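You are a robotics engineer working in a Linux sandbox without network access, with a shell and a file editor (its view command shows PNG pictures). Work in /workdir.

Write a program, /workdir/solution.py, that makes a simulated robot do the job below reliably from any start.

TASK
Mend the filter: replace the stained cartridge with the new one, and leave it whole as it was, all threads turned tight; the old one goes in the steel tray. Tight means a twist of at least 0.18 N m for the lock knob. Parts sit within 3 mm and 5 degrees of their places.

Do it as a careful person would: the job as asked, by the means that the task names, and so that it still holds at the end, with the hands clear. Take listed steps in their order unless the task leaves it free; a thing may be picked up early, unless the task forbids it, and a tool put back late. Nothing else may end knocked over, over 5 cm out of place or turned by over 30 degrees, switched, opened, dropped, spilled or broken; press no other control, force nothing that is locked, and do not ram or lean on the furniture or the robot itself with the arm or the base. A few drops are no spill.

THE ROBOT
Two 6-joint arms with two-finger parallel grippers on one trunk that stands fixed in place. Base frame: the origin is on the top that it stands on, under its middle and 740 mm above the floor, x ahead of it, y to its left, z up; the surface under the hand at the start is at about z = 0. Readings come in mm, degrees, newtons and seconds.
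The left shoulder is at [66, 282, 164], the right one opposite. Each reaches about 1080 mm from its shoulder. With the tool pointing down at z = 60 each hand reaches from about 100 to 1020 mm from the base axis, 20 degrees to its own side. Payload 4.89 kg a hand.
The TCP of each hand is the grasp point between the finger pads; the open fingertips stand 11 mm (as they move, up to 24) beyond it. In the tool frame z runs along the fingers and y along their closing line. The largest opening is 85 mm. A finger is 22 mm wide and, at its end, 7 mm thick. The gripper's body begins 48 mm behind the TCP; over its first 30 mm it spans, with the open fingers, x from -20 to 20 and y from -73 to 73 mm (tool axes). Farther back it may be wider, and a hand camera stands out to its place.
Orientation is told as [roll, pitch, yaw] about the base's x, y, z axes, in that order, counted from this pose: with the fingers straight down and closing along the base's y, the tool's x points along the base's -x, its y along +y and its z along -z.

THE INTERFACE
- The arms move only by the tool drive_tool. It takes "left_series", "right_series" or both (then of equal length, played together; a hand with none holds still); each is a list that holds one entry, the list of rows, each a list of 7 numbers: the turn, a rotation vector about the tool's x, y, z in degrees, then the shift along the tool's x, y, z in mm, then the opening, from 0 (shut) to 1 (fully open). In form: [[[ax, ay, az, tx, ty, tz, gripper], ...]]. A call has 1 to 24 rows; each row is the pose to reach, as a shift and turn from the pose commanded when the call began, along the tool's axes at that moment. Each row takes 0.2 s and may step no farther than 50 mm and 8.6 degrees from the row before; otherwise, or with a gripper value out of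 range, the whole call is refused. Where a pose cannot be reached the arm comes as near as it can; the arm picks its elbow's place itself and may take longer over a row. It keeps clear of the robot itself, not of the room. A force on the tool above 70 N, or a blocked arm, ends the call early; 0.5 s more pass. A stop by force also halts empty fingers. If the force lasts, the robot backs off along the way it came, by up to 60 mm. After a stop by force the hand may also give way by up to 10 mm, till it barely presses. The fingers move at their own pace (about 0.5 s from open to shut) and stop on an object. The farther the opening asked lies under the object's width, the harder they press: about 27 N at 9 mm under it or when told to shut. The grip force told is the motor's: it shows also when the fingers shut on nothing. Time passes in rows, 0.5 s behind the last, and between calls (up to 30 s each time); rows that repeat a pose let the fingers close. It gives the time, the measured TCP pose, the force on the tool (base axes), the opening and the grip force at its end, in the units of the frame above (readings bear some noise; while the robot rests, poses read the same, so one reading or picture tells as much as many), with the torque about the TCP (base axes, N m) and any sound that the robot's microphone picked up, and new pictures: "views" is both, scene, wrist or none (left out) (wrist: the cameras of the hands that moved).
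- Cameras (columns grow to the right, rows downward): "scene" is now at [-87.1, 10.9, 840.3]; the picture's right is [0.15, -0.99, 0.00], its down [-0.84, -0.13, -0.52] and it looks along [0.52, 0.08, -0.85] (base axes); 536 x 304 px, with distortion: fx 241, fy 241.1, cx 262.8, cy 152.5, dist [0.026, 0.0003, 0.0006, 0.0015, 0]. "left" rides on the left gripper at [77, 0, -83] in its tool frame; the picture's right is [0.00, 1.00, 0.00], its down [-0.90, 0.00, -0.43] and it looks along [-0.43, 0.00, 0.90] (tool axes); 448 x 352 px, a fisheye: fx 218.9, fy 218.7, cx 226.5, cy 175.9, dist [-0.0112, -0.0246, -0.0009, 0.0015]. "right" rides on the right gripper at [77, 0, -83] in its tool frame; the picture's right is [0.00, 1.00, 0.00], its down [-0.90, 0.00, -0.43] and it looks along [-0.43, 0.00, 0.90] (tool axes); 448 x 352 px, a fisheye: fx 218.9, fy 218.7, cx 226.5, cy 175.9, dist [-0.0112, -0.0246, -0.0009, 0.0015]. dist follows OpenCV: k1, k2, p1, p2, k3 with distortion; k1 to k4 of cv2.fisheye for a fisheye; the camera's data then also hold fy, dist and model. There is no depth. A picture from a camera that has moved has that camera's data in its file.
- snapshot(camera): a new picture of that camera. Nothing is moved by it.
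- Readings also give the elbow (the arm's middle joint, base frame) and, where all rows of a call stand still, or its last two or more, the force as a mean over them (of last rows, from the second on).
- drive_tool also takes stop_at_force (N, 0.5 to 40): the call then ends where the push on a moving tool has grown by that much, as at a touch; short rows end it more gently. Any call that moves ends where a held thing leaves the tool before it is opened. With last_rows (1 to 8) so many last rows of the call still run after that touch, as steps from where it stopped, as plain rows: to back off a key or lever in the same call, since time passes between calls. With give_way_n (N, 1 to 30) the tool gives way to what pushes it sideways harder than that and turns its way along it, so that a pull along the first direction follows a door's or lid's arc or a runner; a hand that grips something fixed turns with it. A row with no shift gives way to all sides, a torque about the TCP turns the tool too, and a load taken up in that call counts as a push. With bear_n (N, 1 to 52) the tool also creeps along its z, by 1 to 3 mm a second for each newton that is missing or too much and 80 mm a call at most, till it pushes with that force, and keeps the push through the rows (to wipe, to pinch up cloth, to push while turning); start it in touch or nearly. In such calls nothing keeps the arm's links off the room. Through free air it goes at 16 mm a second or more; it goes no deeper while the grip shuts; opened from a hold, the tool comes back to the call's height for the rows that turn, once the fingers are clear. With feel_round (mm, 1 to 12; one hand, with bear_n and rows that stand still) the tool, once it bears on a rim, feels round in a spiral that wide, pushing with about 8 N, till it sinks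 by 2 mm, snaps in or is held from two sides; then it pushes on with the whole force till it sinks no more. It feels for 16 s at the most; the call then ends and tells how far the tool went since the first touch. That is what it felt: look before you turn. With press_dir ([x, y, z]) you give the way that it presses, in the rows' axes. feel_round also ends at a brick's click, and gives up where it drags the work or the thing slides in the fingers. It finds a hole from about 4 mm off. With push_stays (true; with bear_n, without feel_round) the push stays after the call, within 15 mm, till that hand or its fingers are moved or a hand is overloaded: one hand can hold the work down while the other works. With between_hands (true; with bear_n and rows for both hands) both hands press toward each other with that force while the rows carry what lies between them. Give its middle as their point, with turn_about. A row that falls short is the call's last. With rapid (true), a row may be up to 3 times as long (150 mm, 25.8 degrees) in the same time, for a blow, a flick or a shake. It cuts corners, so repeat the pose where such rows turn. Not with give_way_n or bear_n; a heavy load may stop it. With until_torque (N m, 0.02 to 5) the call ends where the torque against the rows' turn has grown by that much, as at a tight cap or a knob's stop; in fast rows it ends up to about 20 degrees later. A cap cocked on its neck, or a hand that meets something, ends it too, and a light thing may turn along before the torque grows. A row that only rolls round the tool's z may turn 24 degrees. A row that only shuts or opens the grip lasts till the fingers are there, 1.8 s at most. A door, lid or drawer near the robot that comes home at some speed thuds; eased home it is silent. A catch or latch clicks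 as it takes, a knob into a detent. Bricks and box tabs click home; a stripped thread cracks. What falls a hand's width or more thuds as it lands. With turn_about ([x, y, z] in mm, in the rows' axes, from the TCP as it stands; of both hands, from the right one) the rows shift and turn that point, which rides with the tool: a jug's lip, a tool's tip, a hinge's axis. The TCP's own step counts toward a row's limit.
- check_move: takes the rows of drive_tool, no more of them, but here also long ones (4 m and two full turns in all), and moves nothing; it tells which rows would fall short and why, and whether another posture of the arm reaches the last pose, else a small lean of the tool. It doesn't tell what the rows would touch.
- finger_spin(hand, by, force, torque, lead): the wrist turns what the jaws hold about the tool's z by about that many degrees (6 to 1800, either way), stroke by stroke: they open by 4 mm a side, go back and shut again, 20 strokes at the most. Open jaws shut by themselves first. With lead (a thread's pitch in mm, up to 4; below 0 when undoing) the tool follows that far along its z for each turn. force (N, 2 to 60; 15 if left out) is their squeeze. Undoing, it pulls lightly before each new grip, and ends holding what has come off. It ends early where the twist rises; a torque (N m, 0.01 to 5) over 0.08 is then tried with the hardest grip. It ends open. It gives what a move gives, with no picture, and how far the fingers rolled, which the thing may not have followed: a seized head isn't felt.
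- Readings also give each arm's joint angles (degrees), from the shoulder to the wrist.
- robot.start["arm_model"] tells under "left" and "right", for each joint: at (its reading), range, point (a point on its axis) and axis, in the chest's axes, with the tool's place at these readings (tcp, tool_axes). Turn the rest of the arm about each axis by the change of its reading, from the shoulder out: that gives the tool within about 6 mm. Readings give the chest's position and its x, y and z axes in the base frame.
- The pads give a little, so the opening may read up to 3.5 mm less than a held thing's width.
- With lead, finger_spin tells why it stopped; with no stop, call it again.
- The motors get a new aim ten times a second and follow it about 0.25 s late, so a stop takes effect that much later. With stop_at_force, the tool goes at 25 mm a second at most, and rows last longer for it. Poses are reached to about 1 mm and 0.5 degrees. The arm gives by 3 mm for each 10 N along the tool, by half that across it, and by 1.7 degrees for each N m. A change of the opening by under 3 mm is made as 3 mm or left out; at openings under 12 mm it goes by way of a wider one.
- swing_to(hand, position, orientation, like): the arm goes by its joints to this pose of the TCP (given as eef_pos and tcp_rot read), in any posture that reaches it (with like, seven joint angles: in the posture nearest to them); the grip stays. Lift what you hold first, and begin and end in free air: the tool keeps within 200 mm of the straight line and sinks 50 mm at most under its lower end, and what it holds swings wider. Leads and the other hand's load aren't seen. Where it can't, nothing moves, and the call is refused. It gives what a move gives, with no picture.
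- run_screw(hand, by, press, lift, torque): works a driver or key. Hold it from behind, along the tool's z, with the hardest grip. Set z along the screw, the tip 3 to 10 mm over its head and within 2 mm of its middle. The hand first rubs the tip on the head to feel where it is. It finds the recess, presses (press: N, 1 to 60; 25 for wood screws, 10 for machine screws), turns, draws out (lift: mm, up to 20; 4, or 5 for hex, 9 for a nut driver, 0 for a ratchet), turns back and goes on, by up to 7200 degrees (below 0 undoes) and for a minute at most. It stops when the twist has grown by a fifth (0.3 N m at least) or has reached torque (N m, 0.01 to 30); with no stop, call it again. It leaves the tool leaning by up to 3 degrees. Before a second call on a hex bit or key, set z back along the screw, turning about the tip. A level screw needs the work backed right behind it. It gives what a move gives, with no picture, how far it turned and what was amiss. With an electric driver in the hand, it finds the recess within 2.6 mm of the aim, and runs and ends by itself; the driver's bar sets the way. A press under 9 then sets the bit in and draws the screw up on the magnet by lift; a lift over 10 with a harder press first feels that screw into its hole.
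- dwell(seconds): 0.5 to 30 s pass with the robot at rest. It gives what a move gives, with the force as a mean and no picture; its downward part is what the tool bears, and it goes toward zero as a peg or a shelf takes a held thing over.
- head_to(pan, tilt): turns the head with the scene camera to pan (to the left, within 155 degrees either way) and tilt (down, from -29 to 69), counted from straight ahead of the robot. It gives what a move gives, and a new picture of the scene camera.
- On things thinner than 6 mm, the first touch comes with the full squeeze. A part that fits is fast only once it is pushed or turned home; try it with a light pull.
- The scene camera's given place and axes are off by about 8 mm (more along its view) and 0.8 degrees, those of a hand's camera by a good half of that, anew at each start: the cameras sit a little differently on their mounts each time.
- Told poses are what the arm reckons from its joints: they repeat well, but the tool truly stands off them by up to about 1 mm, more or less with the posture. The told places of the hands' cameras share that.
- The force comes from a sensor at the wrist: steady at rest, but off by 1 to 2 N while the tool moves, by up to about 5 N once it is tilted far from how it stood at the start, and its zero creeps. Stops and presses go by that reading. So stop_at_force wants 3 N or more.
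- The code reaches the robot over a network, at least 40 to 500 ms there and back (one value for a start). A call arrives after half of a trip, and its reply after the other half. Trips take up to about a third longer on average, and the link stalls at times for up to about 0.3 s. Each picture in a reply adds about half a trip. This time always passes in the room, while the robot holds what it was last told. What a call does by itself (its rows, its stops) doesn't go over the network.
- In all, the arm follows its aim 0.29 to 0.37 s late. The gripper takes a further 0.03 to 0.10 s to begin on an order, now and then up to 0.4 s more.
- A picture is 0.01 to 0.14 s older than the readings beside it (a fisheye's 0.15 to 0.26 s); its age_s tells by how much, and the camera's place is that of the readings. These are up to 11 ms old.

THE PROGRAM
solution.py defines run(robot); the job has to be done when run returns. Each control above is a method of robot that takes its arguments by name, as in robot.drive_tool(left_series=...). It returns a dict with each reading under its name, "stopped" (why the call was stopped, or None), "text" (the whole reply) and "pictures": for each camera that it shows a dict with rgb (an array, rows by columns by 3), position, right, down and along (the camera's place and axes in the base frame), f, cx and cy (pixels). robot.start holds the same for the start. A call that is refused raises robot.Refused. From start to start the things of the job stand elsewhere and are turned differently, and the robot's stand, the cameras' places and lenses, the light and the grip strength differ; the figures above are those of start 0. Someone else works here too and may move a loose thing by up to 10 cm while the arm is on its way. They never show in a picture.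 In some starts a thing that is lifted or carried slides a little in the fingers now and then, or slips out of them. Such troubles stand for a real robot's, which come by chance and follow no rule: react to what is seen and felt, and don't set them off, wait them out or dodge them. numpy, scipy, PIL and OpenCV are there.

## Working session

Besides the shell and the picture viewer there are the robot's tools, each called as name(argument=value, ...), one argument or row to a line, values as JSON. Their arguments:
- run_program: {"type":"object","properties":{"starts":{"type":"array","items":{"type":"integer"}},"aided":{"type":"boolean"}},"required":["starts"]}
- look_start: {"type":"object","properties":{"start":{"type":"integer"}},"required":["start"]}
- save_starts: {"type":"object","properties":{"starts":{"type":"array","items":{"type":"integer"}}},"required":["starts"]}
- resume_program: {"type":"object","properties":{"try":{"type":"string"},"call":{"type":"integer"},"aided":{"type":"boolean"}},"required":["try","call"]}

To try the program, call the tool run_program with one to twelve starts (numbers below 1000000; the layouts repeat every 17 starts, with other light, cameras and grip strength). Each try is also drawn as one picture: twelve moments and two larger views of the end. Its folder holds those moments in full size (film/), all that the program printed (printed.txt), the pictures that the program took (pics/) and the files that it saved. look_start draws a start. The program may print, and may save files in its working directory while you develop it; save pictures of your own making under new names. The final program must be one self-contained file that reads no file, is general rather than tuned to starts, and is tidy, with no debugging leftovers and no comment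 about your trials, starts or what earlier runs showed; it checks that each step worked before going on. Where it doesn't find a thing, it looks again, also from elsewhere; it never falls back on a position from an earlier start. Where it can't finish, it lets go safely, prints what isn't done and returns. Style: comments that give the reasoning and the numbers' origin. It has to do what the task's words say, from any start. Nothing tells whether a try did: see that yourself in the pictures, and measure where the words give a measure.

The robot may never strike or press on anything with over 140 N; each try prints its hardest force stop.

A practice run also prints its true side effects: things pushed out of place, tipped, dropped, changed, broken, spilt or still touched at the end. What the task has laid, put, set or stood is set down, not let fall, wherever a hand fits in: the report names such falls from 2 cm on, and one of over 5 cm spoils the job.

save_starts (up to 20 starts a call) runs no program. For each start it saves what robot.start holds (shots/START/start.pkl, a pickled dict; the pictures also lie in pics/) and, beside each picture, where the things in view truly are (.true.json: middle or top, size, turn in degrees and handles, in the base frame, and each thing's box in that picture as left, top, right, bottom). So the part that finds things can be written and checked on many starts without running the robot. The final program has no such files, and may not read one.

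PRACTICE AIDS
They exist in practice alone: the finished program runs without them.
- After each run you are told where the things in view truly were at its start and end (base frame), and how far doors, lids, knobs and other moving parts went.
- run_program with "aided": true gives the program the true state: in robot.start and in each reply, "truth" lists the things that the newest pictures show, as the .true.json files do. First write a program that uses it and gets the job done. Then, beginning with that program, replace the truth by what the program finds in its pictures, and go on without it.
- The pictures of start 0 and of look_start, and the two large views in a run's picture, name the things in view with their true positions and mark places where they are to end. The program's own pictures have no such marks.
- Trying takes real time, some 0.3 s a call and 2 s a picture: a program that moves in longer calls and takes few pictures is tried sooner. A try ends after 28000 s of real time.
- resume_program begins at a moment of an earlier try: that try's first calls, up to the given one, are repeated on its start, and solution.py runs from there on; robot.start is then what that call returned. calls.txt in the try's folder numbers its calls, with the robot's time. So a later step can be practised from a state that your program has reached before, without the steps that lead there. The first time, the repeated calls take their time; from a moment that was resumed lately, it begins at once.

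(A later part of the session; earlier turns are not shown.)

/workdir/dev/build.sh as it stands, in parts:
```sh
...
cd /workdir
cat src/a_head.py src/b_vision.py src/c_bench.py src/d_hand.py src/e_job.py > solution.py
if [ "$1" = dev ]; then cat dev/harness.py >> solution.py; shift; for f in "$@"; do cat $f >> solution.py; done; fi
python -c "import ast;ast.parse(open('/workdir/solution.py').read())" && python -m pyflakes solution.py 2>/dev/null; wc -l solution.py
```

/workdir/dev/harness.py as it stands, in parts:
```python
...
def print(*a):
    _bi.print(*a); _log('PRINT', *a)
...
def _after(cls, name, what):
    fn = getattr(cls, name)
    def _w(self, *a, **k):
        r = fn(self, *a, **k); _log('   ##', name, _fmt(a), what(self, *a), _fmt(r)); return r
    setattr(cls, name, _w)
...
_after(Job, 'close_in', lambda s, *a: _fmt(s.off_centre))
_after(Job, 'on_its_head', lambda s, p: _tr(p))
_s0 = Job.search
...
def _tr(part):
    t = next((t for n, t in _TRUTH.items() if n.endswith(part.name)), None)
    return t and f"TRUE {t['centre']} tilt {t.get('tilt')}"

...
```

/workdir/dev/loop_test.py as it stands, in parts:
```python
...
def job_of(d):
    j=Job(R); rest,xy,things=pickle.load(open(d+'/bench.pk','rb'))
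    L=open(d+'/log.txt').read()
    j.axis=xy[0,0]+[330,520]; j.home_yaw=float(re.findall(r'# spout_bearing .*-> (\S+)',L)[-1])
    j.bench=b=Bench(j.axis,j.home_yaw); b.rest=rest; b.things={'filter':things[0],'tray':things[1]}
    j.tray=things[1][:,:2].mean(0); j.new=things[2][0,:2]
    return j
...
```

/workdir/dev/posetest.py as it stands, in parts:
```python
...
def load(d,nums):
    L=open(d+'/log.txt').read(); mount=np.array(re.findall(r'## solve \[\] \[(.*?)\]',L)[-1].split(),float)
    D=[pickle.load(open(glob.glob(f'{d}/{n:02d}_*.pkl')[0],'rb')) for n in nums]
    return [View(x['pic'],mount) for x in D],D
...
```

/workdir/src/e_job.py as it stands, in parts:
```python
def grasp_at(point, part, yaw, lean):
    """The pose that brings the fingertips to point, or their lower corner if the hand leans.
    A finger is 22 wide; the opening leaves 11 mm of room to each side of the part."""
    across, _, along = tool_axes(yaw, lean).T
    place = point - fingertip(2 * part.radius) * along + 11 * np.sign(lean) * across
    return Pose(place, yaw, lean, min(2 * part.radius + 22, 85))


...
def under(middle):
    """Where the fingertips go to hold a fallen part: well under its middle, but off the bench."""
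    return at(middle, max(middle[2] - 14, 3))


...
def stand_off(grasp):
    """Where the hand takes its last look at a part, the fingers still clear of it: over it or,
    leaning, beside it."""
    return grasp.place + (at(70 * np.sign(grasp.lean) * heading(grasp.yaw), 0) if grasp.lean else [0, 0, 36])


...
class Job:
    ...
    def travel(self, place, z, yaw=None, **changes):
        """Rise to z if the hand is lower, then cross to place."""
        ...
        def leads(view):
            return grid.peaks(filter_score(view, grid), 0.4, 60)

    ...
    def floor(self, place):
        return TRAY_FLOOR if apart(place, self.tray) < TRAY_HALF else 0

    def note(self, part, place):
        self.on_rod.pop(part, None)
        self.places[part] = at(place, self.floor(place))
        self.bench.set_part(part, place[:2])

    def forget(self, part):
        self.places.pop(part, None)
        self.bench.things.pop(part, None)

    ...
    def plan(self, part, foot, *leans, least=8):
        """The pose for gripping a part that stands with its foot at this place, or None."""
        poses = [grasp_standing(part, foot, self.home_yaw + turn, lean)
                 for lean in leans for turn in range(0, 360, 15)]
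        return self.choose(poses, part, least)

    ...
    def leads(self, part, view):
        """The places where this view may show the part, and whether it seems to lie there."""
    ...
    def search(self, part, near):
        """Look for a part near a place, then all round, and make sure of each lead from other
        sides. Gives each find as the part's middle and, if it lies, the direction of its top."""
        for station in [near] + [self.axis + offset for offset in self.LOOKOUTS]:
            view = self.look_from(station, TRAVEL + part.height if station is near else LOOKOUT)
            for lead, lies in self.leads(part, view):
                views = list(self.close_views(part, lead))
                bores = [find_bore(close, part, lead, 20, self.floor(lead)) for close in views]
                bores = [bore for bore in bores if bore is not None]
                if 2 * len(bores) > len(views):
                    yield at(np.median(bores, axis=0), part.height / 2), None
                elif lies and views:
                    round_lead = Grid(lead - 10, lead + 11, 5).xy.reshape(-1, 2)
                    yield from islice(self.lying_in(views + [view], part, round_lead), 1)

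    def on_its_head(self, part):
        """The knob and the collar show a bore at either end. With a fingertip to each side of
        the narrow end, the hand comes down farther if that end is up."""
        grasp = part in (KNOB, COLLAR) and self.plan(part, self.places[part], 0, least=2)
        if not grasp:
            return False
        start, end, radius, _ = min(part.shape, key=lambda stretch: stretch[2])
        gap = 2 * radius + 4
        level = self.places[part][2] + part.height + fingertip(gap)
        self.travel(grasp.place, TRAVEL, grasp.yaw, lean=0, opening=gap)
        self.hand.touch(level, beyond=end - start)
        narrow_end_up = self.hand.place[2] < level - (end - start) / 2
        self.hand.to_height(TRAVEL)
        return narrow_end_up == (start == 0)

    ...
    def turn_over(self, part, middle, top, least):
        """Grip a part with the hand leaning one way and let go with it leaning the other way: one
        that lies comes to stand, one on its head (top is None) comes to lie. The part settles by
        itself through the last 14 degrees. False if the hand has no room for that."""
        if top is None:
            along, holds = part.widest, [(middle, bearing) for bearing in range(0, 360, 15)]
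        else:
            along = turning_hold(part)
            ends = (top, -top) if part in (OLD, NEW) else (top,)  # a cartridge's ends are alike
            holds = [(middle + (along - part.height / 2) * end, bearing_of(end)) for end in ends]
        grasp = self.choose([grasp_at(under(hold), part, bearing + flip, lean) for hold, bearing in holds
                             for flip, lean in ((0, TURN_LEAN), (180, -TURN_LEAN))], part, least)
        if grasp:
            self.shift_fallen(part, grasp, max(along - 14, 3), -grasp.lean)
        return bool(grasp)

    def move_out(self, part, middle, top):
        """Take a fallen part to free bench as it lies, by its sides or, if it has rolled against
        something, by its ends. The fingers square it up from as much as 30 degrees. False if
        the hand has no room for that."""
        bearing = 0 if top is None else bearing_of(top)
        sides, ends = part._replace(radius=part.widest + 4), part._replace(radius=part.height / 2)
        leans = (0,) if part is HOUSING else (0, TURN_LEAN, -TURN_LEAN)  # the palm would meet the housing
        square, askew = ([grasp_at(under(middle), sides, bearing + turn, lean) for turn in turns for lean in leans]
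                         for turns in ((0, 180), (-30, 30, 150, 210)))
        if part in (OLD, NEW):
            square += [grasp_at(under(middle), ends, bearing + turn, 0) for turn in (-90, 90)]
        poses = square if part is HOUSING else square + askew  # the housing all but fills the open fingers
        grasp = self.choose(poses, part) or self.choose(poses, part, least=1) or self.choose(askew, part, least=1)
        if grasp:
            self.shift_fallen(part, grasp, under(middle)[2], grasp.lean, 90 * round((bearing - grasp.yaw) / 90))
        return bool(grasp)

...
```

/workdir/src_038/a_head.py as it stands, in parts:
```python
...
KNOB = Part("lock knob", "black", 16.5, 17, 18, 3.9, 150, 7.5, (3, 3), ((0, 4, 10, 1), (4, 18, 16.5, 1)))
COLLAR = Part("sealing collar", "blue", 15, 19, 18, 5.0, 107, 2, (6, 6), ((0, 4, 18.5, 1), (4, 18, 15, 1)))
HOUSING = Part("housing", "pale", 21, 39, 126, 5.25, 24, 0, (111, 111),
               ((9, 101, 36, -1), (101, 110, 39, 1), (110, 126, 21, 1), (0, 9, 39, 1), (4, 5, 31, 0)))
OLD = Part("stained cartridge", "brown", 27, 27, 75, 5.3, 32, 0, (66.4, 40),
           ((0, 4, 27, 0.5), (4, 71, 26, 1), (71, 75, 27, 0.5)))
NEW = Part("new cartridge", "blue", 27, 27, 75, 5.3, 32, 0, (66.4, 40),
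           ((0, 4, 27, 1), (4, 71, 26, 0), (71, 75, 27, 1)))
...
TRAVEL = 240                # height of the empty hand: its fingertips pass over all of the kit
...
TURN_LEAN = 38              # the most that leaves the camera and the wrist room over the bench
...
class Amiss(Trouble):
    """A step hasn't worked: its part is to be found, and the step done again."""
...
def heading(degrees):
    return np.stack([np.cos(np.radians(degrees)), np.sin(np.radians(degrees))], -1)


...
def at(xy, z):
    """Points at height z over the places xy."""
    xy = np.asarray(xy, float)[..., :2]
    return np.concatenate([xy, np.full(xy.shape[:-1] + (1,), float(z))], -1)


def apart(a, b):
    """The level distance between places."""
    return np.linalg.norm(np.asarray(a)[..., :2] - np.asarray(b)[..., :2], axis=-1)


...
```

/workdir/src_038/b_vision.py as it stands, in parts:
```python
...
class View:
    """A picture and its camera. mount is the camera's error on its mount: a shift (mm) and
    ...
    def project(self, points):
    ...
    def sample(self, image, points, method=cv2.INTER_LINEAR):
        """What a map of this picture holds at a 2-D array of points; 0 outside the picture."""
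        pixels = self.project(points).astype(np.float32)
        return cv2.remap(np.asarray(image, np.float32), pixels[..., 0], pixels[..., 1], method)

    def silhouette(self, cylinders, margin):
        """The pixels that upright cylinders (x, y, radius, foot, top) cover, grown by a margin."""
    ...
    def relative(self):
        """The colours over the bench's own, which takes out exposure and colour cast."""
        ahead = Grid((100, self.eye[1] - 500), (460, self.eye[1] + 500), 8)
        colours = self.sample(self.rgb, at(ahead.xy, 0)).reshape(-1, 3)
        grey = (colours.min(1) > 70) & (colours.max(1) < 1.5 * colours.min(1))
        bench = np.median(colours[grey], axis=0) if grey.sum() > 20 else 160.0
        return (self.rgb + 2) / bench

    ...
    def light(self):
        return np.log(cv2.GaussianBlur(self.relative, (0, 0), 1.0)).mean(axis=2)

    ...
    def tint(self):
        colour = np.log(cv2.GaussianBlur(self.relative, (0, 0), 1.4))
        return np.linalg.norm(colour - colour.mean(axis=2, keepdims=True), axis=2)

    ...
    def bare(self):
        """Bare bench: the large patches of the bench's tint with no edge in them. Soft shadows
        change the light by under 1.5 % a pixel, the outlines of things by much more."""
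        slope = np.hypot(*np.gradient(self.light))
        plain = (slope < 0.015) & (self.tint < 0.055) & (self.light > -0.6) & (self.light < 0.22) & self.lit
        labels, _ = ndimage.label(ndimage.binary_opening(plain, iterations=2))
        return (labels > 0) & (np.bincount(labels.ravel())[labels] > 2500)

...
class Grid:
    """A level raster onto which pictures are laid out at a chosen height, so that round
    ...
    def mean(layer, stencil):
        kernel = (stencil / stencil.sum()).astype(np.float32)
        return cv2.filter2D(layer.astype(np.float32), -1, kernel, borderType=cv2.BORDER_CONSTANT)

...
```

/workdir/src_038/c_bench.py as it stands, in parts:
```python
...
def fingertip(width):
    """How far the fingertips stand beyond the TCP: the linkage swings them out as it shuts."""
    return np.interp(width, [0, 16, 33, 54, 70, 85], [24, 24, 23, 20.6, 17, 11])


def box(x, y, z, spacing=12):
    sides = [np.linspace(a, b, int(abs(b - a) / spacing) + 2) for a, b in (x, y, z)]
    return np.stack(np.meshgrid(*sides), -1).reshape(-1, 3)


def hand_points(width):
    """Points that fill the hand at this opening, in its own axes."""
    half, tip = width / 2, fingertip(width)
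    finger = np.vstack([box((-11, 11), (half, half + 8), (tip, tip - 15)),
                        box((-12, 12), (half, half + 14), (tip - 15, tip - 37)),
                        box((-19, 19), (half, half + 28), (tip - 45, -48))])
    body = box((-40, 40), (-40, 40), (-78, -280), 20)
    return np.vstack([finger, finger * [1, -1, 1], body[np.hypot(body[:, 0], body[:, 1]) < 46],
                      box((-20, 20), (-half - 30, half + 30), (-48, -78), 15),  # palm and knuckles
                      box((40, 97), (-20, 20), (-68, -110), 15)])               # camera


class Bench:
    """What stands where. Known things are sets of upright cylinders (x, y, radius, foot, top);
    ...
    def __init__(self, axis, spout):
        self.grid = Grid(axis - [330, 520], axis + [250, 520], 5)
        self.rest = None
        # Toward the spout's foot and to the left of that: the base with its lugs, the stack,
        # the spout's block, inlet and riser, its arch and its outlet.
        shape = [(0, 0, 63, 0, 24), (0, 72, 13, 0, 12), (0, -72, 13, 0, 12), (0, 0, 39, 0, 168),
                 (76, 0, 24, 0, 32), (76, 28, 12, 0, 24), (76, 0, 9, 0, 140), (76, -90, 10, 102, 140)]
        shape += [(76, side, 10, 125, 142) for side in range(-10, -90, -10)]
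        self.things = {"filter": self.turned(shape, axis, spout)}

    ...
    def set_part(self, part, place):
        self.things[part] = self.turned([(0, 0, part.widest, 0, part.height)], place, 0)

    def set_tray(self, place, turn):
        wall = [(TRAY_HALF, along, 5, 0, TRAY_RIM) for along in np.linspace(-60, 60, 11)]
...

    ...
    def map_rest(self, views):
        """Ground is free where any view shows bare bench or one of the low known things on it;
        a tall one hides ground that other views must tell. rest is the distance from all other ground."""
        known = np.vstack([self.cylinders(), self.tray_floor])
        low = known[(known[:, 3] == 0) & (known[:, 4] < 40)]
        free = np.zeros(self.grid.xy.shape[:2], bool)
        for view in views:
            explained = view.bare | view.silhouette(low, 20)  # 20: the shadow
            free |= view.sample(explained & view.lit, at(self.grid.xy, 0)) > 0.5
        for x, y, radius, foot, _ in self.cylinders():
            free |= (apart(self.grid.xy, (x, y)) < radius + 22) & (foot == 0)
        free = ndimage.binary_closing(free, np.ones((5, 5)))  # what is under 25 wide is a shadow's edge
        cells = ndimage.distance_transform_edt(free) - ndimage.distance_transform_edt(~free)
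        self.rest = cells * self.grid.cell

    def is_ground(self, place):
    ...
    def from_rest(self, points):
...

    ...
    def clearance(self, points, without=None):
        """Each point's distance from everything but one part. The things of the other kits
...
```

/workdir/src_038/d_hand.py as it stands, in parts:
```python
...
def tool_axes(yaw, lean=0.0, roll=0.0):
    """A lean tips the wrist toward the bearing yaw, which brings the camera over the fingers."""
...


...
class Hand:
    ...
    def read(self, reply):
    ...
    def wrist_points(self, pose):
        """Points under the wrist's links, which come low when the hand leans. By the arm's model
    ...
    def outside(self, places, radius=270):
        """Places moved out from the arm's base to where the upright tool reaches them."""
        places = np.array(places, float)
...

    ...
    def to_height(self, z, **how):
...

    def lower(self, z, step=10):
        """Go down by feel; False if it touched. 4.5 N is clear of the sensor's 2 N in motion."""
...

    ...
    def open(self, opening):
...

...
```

View /tmp/b.png

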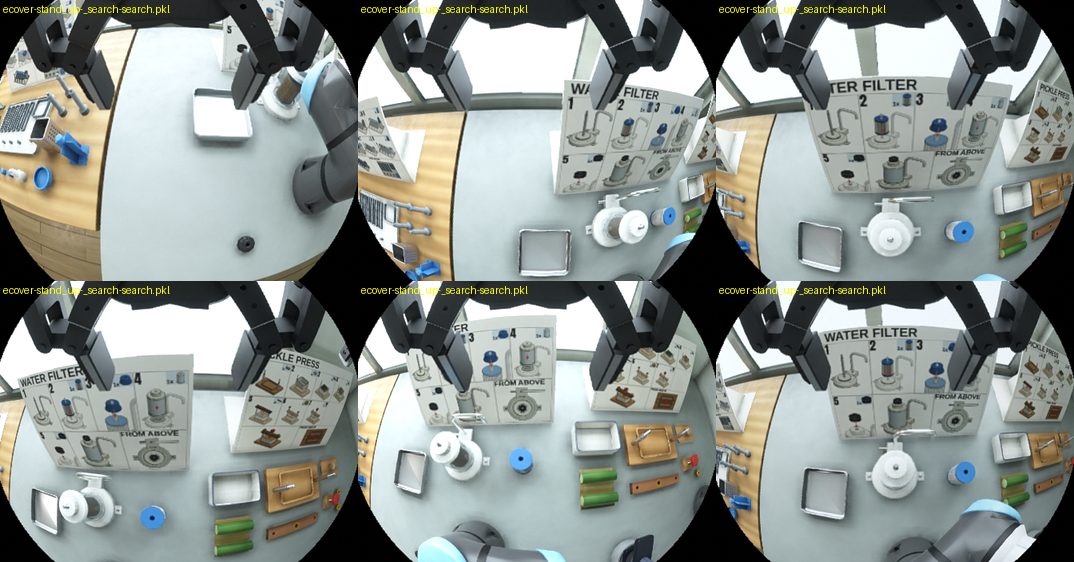

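```bash
cd /workdir && cp -r src src_041 && python - <<'E'
def edit(p,pairs):
    s=open(p).read()
    for a,b in pairs:
        assert s.count(a)==1,(a,s.count(a)); s=s.replace(a,b)
    open(p,'w').write(s)
edit('src/c_bench.py',[
('''    body = box((-40, 40), (-40, 40), (-78, -280), 20)
    return np.vstack([finger, finger * [1, -1, 1], body[np.hypot(body[:, 0], body[:, 1]) < 46],
''','''    body = box((-46, 46), (-46, 46), (-78, -280), 24)
    body[:, :2] *= 46 / np.maximum(apart(body, (0, 0)), 46)[:, None]            # it is round
    return np.vstack([finger, finger * [1, -1, 1], body,
'''),
('Grid(axis - [330, 520], axis + [250, 520], 5)\n        self.rest = None','Grid(axis - [400, 520], axis + [250, 520], 5)\n        self.rest = self.unseen = None'),
('''        free = np.zeros(self.grid.xy.shape[:2], bool)
        for view in views:
            explained = view.bare | view.silhouette(low, 20)  # 20: the shadow
            free |= view.sample(explained & view.lit, at(self.grid.xy, 0)) > 0.5
''','''        free, seen = np.zeros((2, *self.grid.xy.shape[:2]), bool)
        for view in views:
            free |= self.ground(view, (view.bare | view.silhouette(low, 20)) & view.lit)  # 20: the shadow
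            seen |= self.ground(view, ndimage.binary_erosion(view.lit, iterations=20))    # the rim is dim
'''),
('''        free = ndimage.binary_closing(free, np.ones((5, 5)))  # what is under 25 wide is a shadow's edge
        cells = ndimage.distance_transform_edt(free) - ndimage.distance_transform_edt(~free)
        self.rest = cells * self.grid.cell
''','''        self.unseen = ~seen
        self.set_free(ndimage.binary_closing(free, np.ones((5, 5))))  # what is under 25 wide is a shadow's edge

    def extend(self, view):
        """A part may roll to ground that was out of sight for the map. There, bare bench in
        this view is free, and so is the place of a lone thing amid it."""
        self.set_free((self.rest > 0) | (self.unseen & self.ground(view, ndimage.binary_fill_holes(view.bare))))

    def ground(self, view, pixels):
        return view.sample(pixels, at(self.grid.xy, 0)) > 0.5

    def set_free(self, free):
        self.rest = (ndimage.distance_transform_edt(free) - ndimage.distance_transform_edt(~free)) * self.grid.cell
''')])
edit('src/e_job.py',[
('''            for lead, lies in self.leads(part, view):
''','''            self.bench.extend(view)
            for lead, lies in self.leads(part, view):
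'''),
('''    def on_its_head(self, part):
        """The knob and the collar show a bore at either end. With a fingertip to each side of
        the narrow end, the hand comes down farther if that end is up."""
        grasp = part in (KNOB, COLLAR) and self.plan(part, self.places[part], 0, least=2)
        if not grasp:
            return False
''','''    def on_its_head(self, part, middle):
        """The knob and the collar show a bore at either end. With a fingertip to each side of the
        narrow end, the hand comes down farther if that end is up. None if it has no room to feel."""
        if part not in (KNOB, COLLAR):
            return False
        foot = at(middle, self.floor(middle))
        grasp = self.plan(part, foot, 0, least=2)
        if not grasp:
            return None
'''),
('level = self.places[part][2] + part.height + fingertip(gap)','level = foot[2] + part.height + fingertip(gap)'),
('return narrow_end_up == (start == 0)','return bool(narrow_end_up) == (start == 0)'),
('''        leans = (0,) if part is HOUSING else (0, TURN_LEAN, -TURN_LEAN)  # the palm would meet the housing
        square, askew = ([grasp_at(under(middle), sides, bearing + turn, lean) for turn in turns for lean in leans]
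                         for turns in ((0, 180), (-30, 30, 150, 210)))
''','''        leans = (0,) if part is HOUSING else (0, 22, -22, TURN_LEAN, -TURN_LEAN)  # the palm would meet the housing
        square, askew = ([grasp_at(under(middle), sides, bearing + turn, lean) for turn in turns for lean in leans]
                         for turns in (range(0, 360, 15 if top is None else 180), (-30, 30, 150, 210)))
'''),
('''                if top is None:
                    self.note(part, middle)
                    if not self.on_its_head(part):
                        return
                    self.forget(part)
                if self.turn_over(part, middle, top, least) or self.move_out(part, middle, top):
                    break
''','''                fallen = top is not None or self.on_its_head(part, middle)
                if fallen is False:
                    return self.note(part, middle)
                if (fallen and self.turn_over(part, middle, top, least)) or self.move_out(part, middle, top):
                    break
''')])
edit('dev/harness.py',[("_after(Job, 'on_its_head', lambda s, p: _tr(p))","_after(Job, 'on_its_head', lambda s, p, m: _tr(p))")])
E
awk 'length>120' src/[a-e]_*.py; cat > /tmp/t.py <<'E'
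import sys; sys.argv=['x','src','none']
src=open('/workdir/dev/loop_test.py').read().split("if __name__")[0]; exec(src)
from PIL import Image
j=job_of('runs/041_start120'); j.bench.set_part(OLD,np.array([335.,292])); mid=np.array([276.,44,9])
def room(pose):
    hand=j.hand
    body = hand_points(pose.opening) @ tool_axes(pose.yaw, pose.lean).T
    if pose.lean: body = np.vstack([body, hand.wrist_points(pose) - pose.place])
    way = [at(stand_off(pose), TRAVEL), stand_off(pose), pose.place]
    swept = np.vstack([np.linspace(*way[:2], 7), np.linspace(*way[1:], 3)[1:]])[:, None] + body
    return j.bench.clearance(swept).min()
for lean in (0,22,-22,38,-38):
    print(lean,[int(room(grasp_at(under(mid),KNOB._replace(radius=21),y,lean))) for y in range(0,360,15)])
ims=[]
for d in ('runs/041_start92','runs/041_start120'):
    j=job_of(d); old=j.bench; b=Bench(j.axis,j.home_yaw); b.set_tray(j.tray,0); b.things['tray']=old.things['tray']; b.set_part(NEW,j.new)
    V=[View(pickle.load(open(f,'rb'))['pic']) for f in sorted(glob.glob(d+'/*_survey.pkl'))]
    b.map_rest(V); r0=b.rest.copy()
    for f in sorted(glob.glob(d+'/*search-search.pkl'))[:1 if '92' in d else 9]: b.extend(View(pickle.load(open(f,'rb'))['pic']))
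    print(b.from_rest(np.array([[-38.,628]])))
    ims.append(np.hstack([np.dstack([np.clip(r*2+100,0,255),np.clip(r*2+100,0,255),np.where(b.unseen,255,np.clip(r*2+100,0,255))])[::-1,::-1] for r in (r0,b.rest)]).astype(np.uint8))
im=np.vstack(ims); Image.fromarray(im).resize((im.shape[1]*2,im.shape[0]*2)).save('/tmp/a.png')
E
python /tmp/t.py
```

```text
0 [0, 0, 0, 0, 0, 0, 0, 0, 0, 0, 0, 0, 0, 0, 0, 0, 0, 0, 0, 0, 0, 0, 0, 0]
22 [0, 0, 0, 0, 0, 0, 0, 0, 0, 0, 0, 0, 0, 0, 0, 0, 0, 0, 0, 0, 0, 0, 0, 0]
-22 [0, 5, 0, 0, 0, 0, 0, 0, 0, 0, 0, 0, 0, 0, 0, 0, 0, 0, 0, 0, 0, 0, 0, 0]
38 [-6, -6, -8, -1, 0, 0, 0, 0, 0, 0, 0, 0, 0, 9, 4, 0, 0, 0, 0, 0, 0, 0, 0, -5]
-38 [0, 9, 4, 0, 0, 0, 0, 0, 0, 0, 0, -5, -6, -6, -8, -1, 0, 0, 0, 0, 0, 0, 0, 0]
[-48.]
[-188.]
```

View /tmp/a.png

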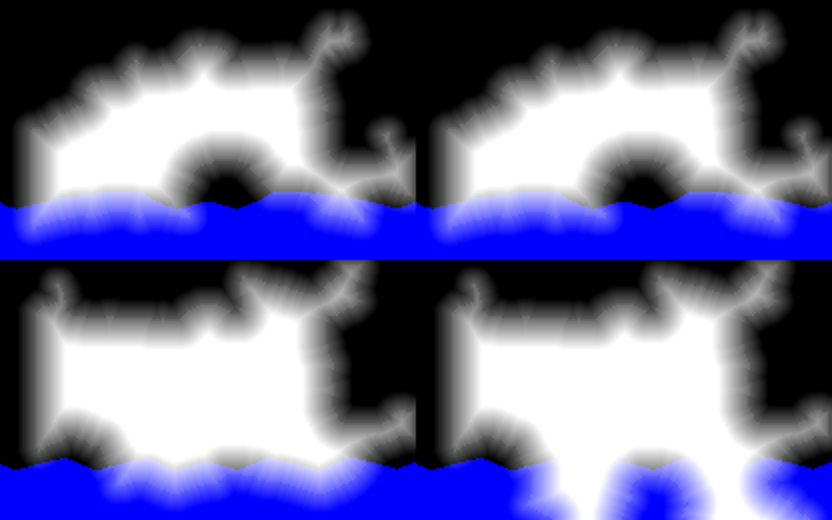

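```bash
cd /workdir && cat > /tmp/t2.py <<'E'
import pickle,glob,numpy as np
from PIL import Image
exec(''.join(open(f'/workdir/src/{n}.py').read() for n in ['a_head','b_vision']))
v=View(pickle.load(open(glob.glob('runs/041_start92/12_*.pkl')[0],'rb'))['pic'])
slope=np.hypot(*np.gradient(v.light))
print(v.eye, v.bare.mean())
for p in ([-38,628,0],[0,680,0],[60,700,0],[150,750,0],[300,780,0]):
    u=v.project(np.array(p,float)).astype(int); print(p,u,v.rgb[u[1],u[0]],v.light[u[1],u[0]].round(2),v.tint[u[1],u[0]].round(3),slope[u[1],u[0]].round(3))
Image.fromarray(np.hstack([v.rgb,np.dstack([v.bare*255]*3),np.dstack([np.clip(v.tint*2000,0,255)]*3)])[::-1,::-1].astype(np.uint8)).save('/tmp/a.png')
E
python /tmp/t2.py
```

```text
[ 28.  766.6 339.6] 0.0
[-38, 628, 0] [138  45] [4. 7. 8.] -2.43 0.188 0.241
[0, 680, 0] [170  63] [191. 206. 207.] 0.02 0.084 0.001
[60, 700, 0] [183 100] [200. 215. 217.] 0.06 0.087 0.001
[150, 750, 0] [216 154] [211. 226. 228.] 0.11 0.083 0.003
[300, 780, 0] [233 226] [230. 242. 245.] 0.18 0.073 0.003
```

View /tmp/a.png

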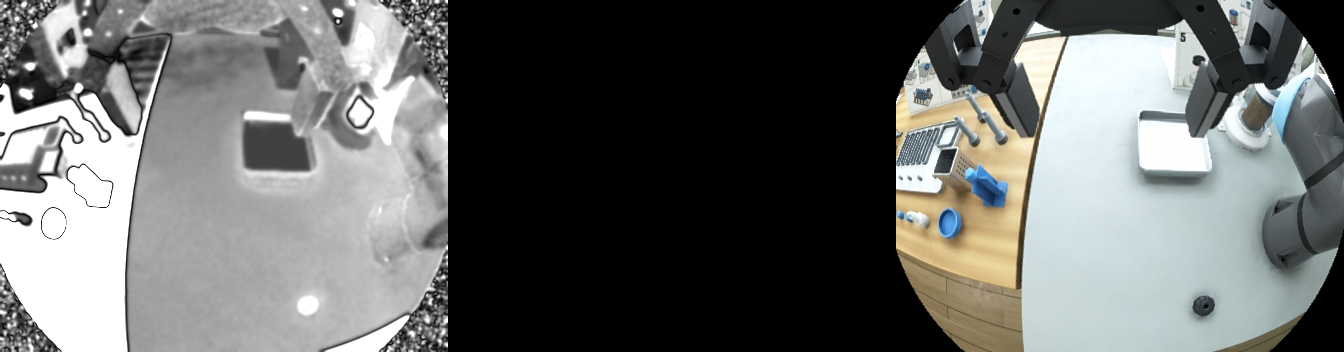

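```bash
cd /workdir && cat > /tmp/t3.py <<'E'
import pickle,glob,numpy as np
from multiprocessing import Pool
exec(''.join(open(f'/workdir/src/{n}.py').read() for n in ['a_head','b_vision']))
class V2(View):
    @cached_property
    def relative(self):
        ahead = Grid((100, self.eye[1] - 500), (460, self.eye[1] + 500), 8)
        colours = self.sample(self.rgb, at(ahead.xy, 0)).reshape(-1, 3)
        grey = colours[(colours.min(1) > 70) & (colours.max(1) < 1.5 * colours.min(1))]
        if len(grey) <= 20: return (self.rgb + 2) / 160.0
        hues = grey / grey.mean(axis=1, keepdims=True)
        alike = max((np.linalg.norm(hues - hue, axis=1) < 0.07 for hue in hues[::20]), key=np.sum)
        return (self.rgb + 2) / np.median(grey[alike], axis=0)
def one(f):
    p=pickle.load(open(f,'rb'))['pic']; a,b=View(p),V2(p)
    ra=(a.rgb[170,220]+2)/a.relative[170,220]; rb=(b.rgb[170,220]+2)/b.relative[170,220]
    d=np.log(rb/ra)
    return f,a.bare.mean(),b.bare.mean(),d.mean(),np.linalg.norm(d-d.mean()),rb.max()/rb.min(),a.eye[2]
if __name__=='__main__':
    F=sorted(glob.glob('runs/03[2-9]_start*/*.pkl')+glob.glob('runs/04*_start*/*.pkl'))
    R=Pool(8).map(one,F,chunksize=20); A=np.array([r[1:] for r in R],float)
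    print(len(R)); np.set_printoptions(precision=3,suppress=True)
    print('light diff',np.percentile(A[:,2],[0,1,10,50,90,99,100])); print('tint diff',np.percentile(A[:,3],[50,90,99,100])); print('ratio',np.percentile(A[:,4],[50,90,99,100]))
    d=A[:,1]-A[:,0]; print('bare gain>0.05',(d>0.05).sum(),'loss>0.05',(d<-0.05).sum())
    for i in list(np.argsort(d)[:8])+list(np.argsort(-d)[:8]): print(R[i][0][5:60],A[i])
E
time python /tmp/t3.py
```

```text
2959
light diff [-0.023 -0.003  0.001  0.005  0.013  0.027  0.052]
tint diff [0.003 0.017 0.056 0.101]
ratio [1.077 1.12  1.178 1.192]
bare gain>0.05 71 loss>0.05 11
036_start92/35__up-_search-search-close_views.pkl [  0.339   0.227   0.01    0.029   1.087 253.9  ]
036_start92/39_install-pick-close_in-approach.pkl [  0.323   0.219   0.008   0.03    1.086 251.2  ]
036_start92/15_calibrate_on-approach.pkl [  0.331   0.227   0.012   0.035   1.08  251.2  ]
036_start88/30_install-pick-close_in-approach.pkl [  0.343   0.241   0.014   0.048   1.136 250.8  ]
036_start92/20_discard-set_down.pkl [  0.349   0.269  -0.01    0.024   1.088 209.1  ]
040_start94/33_calibrate_on-calibrate.pkl [  0.365   0.288   0.004   0.005   1.073 250.9  ]
036_start88/11_remove-park-set_down.pkl [  0.446   0.373   0.014   0.038   1.129 144.6  ]
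041_start88/62_install-pick-close_in-approach.pkl [  0.346   0.273   0.016   0.05    1.143 250.7  ]
036_start92/43_install-pick-close_in-approach.pkl [  0.06    0.534   0.016   0.064   1.062 144.7  ]
032_start58/16_calibrate_on-calibrate.pkl [  0.      0.368   0.017   0.089   1.059 250.9  ]
041_start92/12_ecover-stand_up-_search-search.pkl [  0.      0.349   0.037   0.078   1.072 339.6  ]
033_start64/19_calibrate_on-calibrate.pkl [  0.019   0.359   0.022   0.064   1.092 250.9  ]
032_start58/18_calibrate_on-calibrate.pkl [  0.028   0.364   0.022   0.058   1.05  250.6  ]
041_start90/49_install-pick-close_in.pkl [  0.      0.33    0.032   0.05    1.062 215.2  ]
036_start75/15_calibrate_on-calibrate.pkl [  0.      0.33    0.012   0.088   1.162 251.6  ]
033_start73/17_calibrate_on-calibrate.pkl [  0.034   0.359   0.015   0.066   1.049 250.8  ]
real	3m17.162s
user	5m47.410s
sys	0m39.154s
```

```bash
cd /workdir && python - <<'E'
p='src/b_vision.py'; s=open(p).read()
old=s[s.index('''        """The colours over the bench's own'''):s.index('''    @cached_property
    def light(self):''')]
new='''        """The colours over the bench's own, which takes out exposure and colour cast. The bench
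        is the commonest of the greys; a pale wooden table may stand beside it."""
        ahead = Grid((100, self.eye[1] - 500), (460, self.eye[1] + 500), 8)
        colours = self.sample(self.rgb, at(ahead.xy, 0)).reshape(-1, 3)
        greys = colours[(colours.min(1) > 70) & (colours.max(1) < 1.5 * colours.min(1))]
        if len(greys) <= 20:
            return (self.rgb + 2) / 160
        hues = greys / greys.mean(axis=1, keepdims=True)
        bench = max((np.linalg.norm(hues - hue, axis=1) < 0.07 for hue in hues[::20]), key=np.sum)
        return (self.rgb + 2) / np.median(greys[bench], axis=0)

'''
open(p,'w').write(s.replace(old,new))
E
python /tmp/t.py | tail -2
cat > dev/x_awk.py <<'E'

# test only: leaves the knob and the collar in awkward places
def _leaving(name, which, where):
    fn, left = getattr(Job, name), [1]
    def _w(self, part, *a):
        spot = where(self) if part is which and left and not self.hand.aim.lean else None
        if spot:
            left.pop(); hand = self.hand; place, yaw, lean, z = spot
            self.travel(place, TRAVEL, yaw, lean=lean); hand.lower(z); hand.open(2 * part.widest + 14)
            hand.to_height(TRAVEL); self.travel(hand.outside(place), TRAVEL, yaw, lean=0)
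            raise Amiss(f'TEST left {part.name} at {np.round(place)}')
        return fn(self, part, *a)
    setattr(Job, name, _w)
def _by_base(j):
    b = 160 + int(abs(j.tray[0] + j.tray[1])) % 5 * 15
    return (j.axis + 83 * heading(b), b - 180, 0, 53) if j.axis[1] < 200 else None
_leaving('hold_over_rod', KNOB, _by_base)
_leaving('set_down', KNOB, lambda j: (np.array([-35., 632]), 115, 25, 34) if 400 < j.axis[1] < 550 else None)
_leaving('set_down', COLLAR, lambda j: (np.array([-40., 720]), 90, 0, 32) if 400 < j.axis[1] < 550 else (np.array([150., -170]), 0, 0, 32) if j.axis[1] < 200 else None)
E
dev/build.sh dev dev/x_awk.py
```

```text
[129.]
[-188.]
1594 solution.py
```

run_program(
  starts=[120,92,90,87,96],
  aided=true,
)

```text
start 120: the program ran to its end; ended at 908 s after 474 calls; force stops 0; side effects: none; picture: runs/042_start120/film.png
truly, at the start (base frame, mm): new cartridge middle [207.0, 19.0, 38.0], turned 9.0 degrees; filter housing middle [355.0, 70.0, 87.0], turned -90.0 degrees; lock knob middle [355.0, 70.0, 159.0], turned -90.0 degrees; stained cartridge middle [355.0, 70.0, 70.0], turned -90.0 degrees; filter scrap top [339.0, 294.0, 4.0], turned -83.0 degrees; leaflet middle [569.0, 208.0, 133.0], turned -93.0 degrees; cup peg middle [385.0, 600.0, 48.0], turned 90.0 degrees; cup peg middle [385.0, 675.0, 48.0], turned 90.0 degrees; cup peg middle [320.0, 600.0, 48.0], turned 90.0 degrees
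truly, at the end (base frame, mm): new cartridge middle [356.0, 70.0, 70.0], turned 9.0 degrees; filter housing middle [355.0, 70.0, 87.0], turned -95.0 degrees; lock knob middle [355.0, 70.0, 159.0], turned 159.0 degrees; stained cartridge middle [336.0, 294.0, 42.0], turned -90.0 degrees; filter scrap top [339.0, 294.0, 4.0], turned -83.0 degrees; leaflet middle [569.0, 208.0, 133.0], turned -93.0 degrees; steel tray middle [339.0, 294.0, 14.0], turned -83.0 degrees; leaflet middle [614.0, -520.0, 133.0], turned -90.0 degrees; cucumber piece middle [306.0, -305.0, 21.0], turned -90.0 degrees; enamel dish middle [415.0, -305.0, 25.0], turned -90.0 degrees; cucumber piece middle [244.0, -305.0, 21.0], turned -90.0 degrees; bamboo board middle [275.0, -305.0, 5.0], turned -90.0 degrees
Trying again: the left arm fell short of its aim.
Trying again: the sealing collar slipped out of the fingers.
  found sealing c [260. 119.   9.] None TRUE [260.0, 119.0, 9.0] tilt 0
Trying again: the housing slipped out of the fingers.
  found housing [ 433. -124.   63.] None TRUE [433.0, -123.0, 63.0] tilt 0
Trying again: TEST left lock knob at [280.  35.].
  found lock knob [281.  35.   9.] None TRUE [281.0, 36.0, 9.0] tilt 0
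Trying again: the lock knob slipped out of the fingers.
  found lock knob [240. -95.   9.] None TRUE [240.0, -95.0, 9.0] tilt 0
Done: the filter is whole and tight, with the new cartridge in it and the old one in the tray.

start 92: the program ran to its end; ended at 1004 s after 465 calls; force stops 0; side effects: none; picture: runs/042_start92/film.png
truly, at the start (base frame, mm): new cartridge middle [299.0, 299.0, 38.0], turned -179.0 degrees; filter housing middle [305.0, 470.0, 87.0], turned -90.0 degrees; sealing collar middle [305.0, 470.0, 116.0], turned -90.0 degrees; lock knob middle [305.0, 470.0, 159.0], turned -90.0 degrees; stained cartridge middle [305.0, 470.0, 70.0], turned -90.0 degrees; filter scrap top [250.0, 659.0, 4.0], turned -92.0 degrees; chopstick cup middle [180.0, 1070.0, 40.0], turned -90.0 degrees; cup peg middle [270.0, 1075.0, 48.0], turned 90.0 degrees; cup peg middle [335.0, 1075.0, 48.0], turned 90.0 degrees; cup peg middle [270.0, 1000.0, 48.0], turned 90.0 degrees; cup divider middle [150.0, 985.0, 47.0], turned -90.0 degrees; scourer dish middle [80.0, 1075.0, 14.0], turned 90.0 degrees; cup peg middle [335.0, 1000.0, 48.0], turned 90.0 degrees; leaflet middle [564.0, -120.0, 133.0], turned -90.0 degrees; enamel dish middle [365.0, 95.0, 25.0], turned -90.0 degrees; leaflet middle [514.0, 1280.0, 133.0], turned -90.0 degrees
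truly, at the end (base frame, mm): new cartridge middle [299.0, 299.0, 38.0], turned -179.0 degrees; filter housing middle [305.0, 470.0, 87.0], turned -90.0 degrees; lock knob middle [-72.0, 417.0, 16.0], turned 156.0 degrees; stained cartridge middle [305.0, 470.0, 70.0], turned -90.0 degrees; filter scrap top [250.0, 659.0, 4.0], turned -92.0 degrees; leaflet middle [564.0, -120.0, 133.0], turned -90.0 degrees; enamel dish middle [365.0, 95.0, 25.0], turned -90.0 degrees; cucumber piece middle [256.0, 95.0, 21.0], turned -90.0 degrees; cucumber piece middle [194.0, 95.0, 21.0], turned -90.0 degrees; bamboo board middle [225.0, 95.0, 5.0], turned -90.0 degrees; press frame middle [345.0, -120.0, 62.0], turned -90.0 degrees; leaflet middle [512.0, 425.0, 133.0], turned -88.0 degrees
Trying again: TEST left lock knob at [-35. 632.].
  found lock knob [-30. 618.   9.] None TRUE [-30.0, 618.0, 9.0] tilt 0
Trying again: the lock knob slipped out of the fingers.
  found lock knob [115. 918.  16.] [-0.3 -1.   0. ] TRUE [-72.0, 417.0, 16.0] tilt 90
Trying again: the fallen lock knob isn't between the fingers.
Stopped: the fallen lock knob is nowhere that the hand can get at it. Not done: take off the lock knob; take off the housing; check the camera on the housing; take off the sealing collar; put the stained cartridge in the steel tray; put in the new cartridge; press on the sealing collar; put on the housing; screw the lock knob tight.

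start 90: the program ran to its end; ended at 926 s after 513 calls; force stops 0; side effects: none; picture: runs/042_start90/film.png
truly, at the start (base frame, mm): new cartridge middle [218.0, 384.0, 38.0], turned -166.0 degrees; filter housing middle [305.0, 520.0, 87.0], turned -90.0 degrees; lock knob middle [305.0, 520.0, 159.0], turned -90.0 degrees; stained cartridge middle [305.0, 520.0, 70.0], turned -90.0 degrees; filter scrap top [227.0, 688.0, 4.0], turned -106.0 degrees; leaflet middle [564.0, -70.0, 133.0], turned -90.0 degrees; leaflet middle [528.0, 583.0, 133.0], turned -81.0 degrees; enamel dish middle [365.0, 145.0, 25.0], turned -90.0 degrees; press frame middle [345.0, -70.0, 62.0], turned -90.0 degrees
truly, at the end (base frame, mm): new cartridge middle [305.0, 520.0, 70.0], turned 179.0 degrees; filter housing middle [305.0, 520.0, 87.0], turned -90.0 degrees; lock knob middle [305.0, 520.0, 159.0], turned -111.0 degrees; stained cartridge middle [230.0, 688.0, 42.0], turned -90.0 degrees; filter scrap top [227.0, 688.0, 4.0], turned -106.0 degrees; leaflet middle [528.0, 583.0, 133.0], turned -81.0 degrees; steel tray middle [227.0, 688.0, 14.0], turned -106.0 degrees; leaflet middle [564.0, -70.0, 133.0], turned -90.0 degrees; enamel dish middle [365.0, 145.0, 25.0], turned -90.0 degrees; press frame middle [345.0, -70.0, 62.0], turned -90.0 degrees; cucumber piece middle [256.0, 145.0, 21.0], turned -90.0 degrees; cucumber piece middle [194.0, 145.0, 21.0], turned -90.0 degrees; bamboo board middle [225.0, 145.0, 5.0], turned -90.0 degrees
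Trying again: TEST left lock knob at [-35. 632.].
  found lock knob [-31. 622.   9.] None TRUE [-29.0, 620.0, 9.0] tilt 0
  found lock knob [ 23. 764.   9.] None TRUE [24.0, 764.0, 9.0] tilt 0
Trying again: TEST left sealing collar at [-40. 720.].
  found sealing c [-40. 720.   9.] None TRUE [-39.0, 720.0, 9.0] tilt 0
Done: the filter is whole and tight, with the new cartridge in it and the old one in the tray.

start 87: the program ran to its end; ended at 848 s after 433 calls; force stops 0; side effects: none; picture: runs/042_start87/film.png
truly, at the start (base frame, mm): new cartridge middle [379.0, -68.0, 38.0], turned -26.0 degrees; filter housing middle [355.0, 70.0, 87.0], turned -90.0 degrees; lock knob middle [355.0, 70.0, 159.0], turned -90.0 degrees; stained cartridge middle [355.0, 70.0, 70.0], turned -90.0 degrees; filter scrap top [409.0, 236.0, 4.0], turned -94.0 degrees; leaflet middle [596.0, 151.0, 133.0], turned -89.0 degrees; enamel dish middle [415.0, -305.0, 25.0], turned -90.0 degrees; cucumber piece middle [306.0, -305.0, 21.0], turned -90.0 degrees; cup peg middle [385.0, 600.0, 48.0], turned 90.0 degrees; steel tray middle [409.0, 236.0, 14.0], turned -94.0 degrees
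truly, at the end (base frame, mm): new cartridge middle [355.0, 69.0, 70.0], turned -41.0 degrees; filter housing middle [355.0, 70.0, 87.0], turned -90.0 degrees; lock knob middle [355.0, 70.0, 159.0], turned -136.0 degrees; stained cartridge middle [405.0, 235.0, 42.0], turned -90.0 degrees; filter scrap top [409.0, 236.0, 4.0], turned -94.0 degrees; steel tray middle [409.0, 236.0, 14.0], turned -94.0 degrees; leaflet middle [596.0, 151.0, 133.0], turned -89.0 degrees; leaflet middle [614.0, -520.0, 133.0], turned -90.0 degrees; enamel dish middle [415.0, -305.0, 25.0], turned -90.0 degrees; press frame middle [395.0, -520.0, 62.0], turned -90.0 degrees; cucumber piece middle [306.0, -305.0, 21.0], turned -90.0 degrees; yoke bar middle [260.0, -520.0, 8.0], turned -90.0 degrees; cucumber piece middle [244.0, -305.0, 21.0], turned -90.0 degrees; bamboo board middle [275.0, -305.0, 5.0], turned -90.0 degrees
Trying again: the left arm fell short of its aim.
Trying again: the sealing collar slipped out of the fingers.
  found sealing c [ 289. -149.    9.] None TRUE [289.0, -150.0, 9.0] tilt 0
Trying again: TEST left lock knob at [277.  98.].
  found lock knob [276.  98.   9.] None TRUE [277.0, 97.0, 9.0] tilt 0
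Trying again: the lock knob slipped out of the fingers.
  found lock knob [208. 117.   9.] None TRUE [208.0, 116.0, 9.0] tilt 0
Trying again: the lock knob slid in the fingers.
Done: the filter is whole and tight, with the new cartridge in it and the old one in the tray.

start 96: the program ran to its end; ended at 949 s after 460 calls; force stops 0; side effects: none; picture: runs/042_start96/film.png
truly, at the start (base frame, mm): new cartridge middle [260.0, -134.0, 38.0], turned 174.0 degrees; filter housing middle [355.0, 70.0, 87.0], turned -90.0 degrees; lock knob middle [355.0, 70.0, 159.0], turned -90.0 degrees; stained cartridge middle [355.0, 70.0, 70.0], turned -90.0 degrees; filter scrap top [348.0, 297.0, 4.0], turned -106.0 degrees; steel tray middle [348.0, 297.0, 14.0], turned -106.0 degrees; leaflet middle [604.0, 29.0, 133.0], turned -95.0 degrees
truly, at the end (base frame, mm): new cartridge middle [355.0, 70.0, 70.0], turned 174.0 degrees; filter housing middle [354.0, 70.0, 87.0], turned -94.0 degrees; lock knob middle [355.0, 70.0, 159.0], turned 105.0 degrees; stained cartridge middle [351.0, 289.0, 42.0], turned -90.0 degrees; filter scrap top [348.0, 297.0, 4.0], turned -106.0 degrees; leaflet middle [604.0, 29.0, 133.0], turned -95.0 degrees; steel tray middle [348.0, 297.0, 14.0], turned -106.0 degrees; cucumber piece middle [306.0, -305.0, 21.0], turned -90.0 degrees; enamel dish middle [415.0, -305.0, 25.0], turned -90.0 degrees; leaflet middle [614.0, -520.0, 133.0], turned -90.0 degrees; press frame middle [395.0, -520.0, 62.0], turned -90.0 degrees; cucumber piece middle [244.0, -305.0, 21.0], turned -90.0 degrees
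Trying again: the left arm fell short of its aim.
Trying again: the sealing collar slipped out of the fingers.
  found sealing c [250. -39.   9.] None TRUE [249.0, -39.0, 9.0] tilt 0
Trying again: TEST left lock knob at [280.  35.].
  found lock knob [280.  35.   9.] None TRUE [280.0, 36.0, 9.0] tilt 0
  found lock knob [ 235. -101.    9.] None TRUE [235.0, -101.0, 9.0] tilt 0
Trying again: the lock knob slipped out of the fingers.
  found lock knob [ 234. -100.    9.] None TRUE [234.0, -100.0, 9.0] tilt 0
Done: the filter is whole and tight, with the new cartridge in it and the old one in the tray.
```

```bash
cd /workdir && ls && ls runs | tail -20 && wc -l src/*.py && cat dev/build.sh
```

```text
dev
pics
runs
shots
solution.py
src
src_021
src_023
src_027
src_029
src_030
src_038
src_041
start0
038_start120
039_start120
040_start120
040_start82
040_start83
040_start84
040_start91
040_start94
040_start96
041_start120
041_start88
041_start90
041_start91
041_start92
041_start94
042_start120
042_start87
042_start90
042_start92
042_start96
   97 src/a_head.py
  352 src/b_vision.py
  105 src/c_bench.py
  187 src/d_hand.py
  744 src/e_job.py
  121 src/v0.py
  275 src/vision.py
 1881 total
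#!/bin/bash
# build.sh [dev [extra.py]] : concatenates the pieces into solution.py
cd /workdir
cat src/a_head.py src/b_vision.py src/c_bench.py src/d_hand.py src/e_job.py > solution.py
if [ "$1" = dev ]; then cat dev/harness.py >> solution.py; shift; for f in "$@"; do cat $f >> solution.py; done; fi
python -c "import ast;ast.parse(open('/workdir/solution.py').read())" && python -m pyflakes solution.py 2>/dev/null; wc -l solution.py
```

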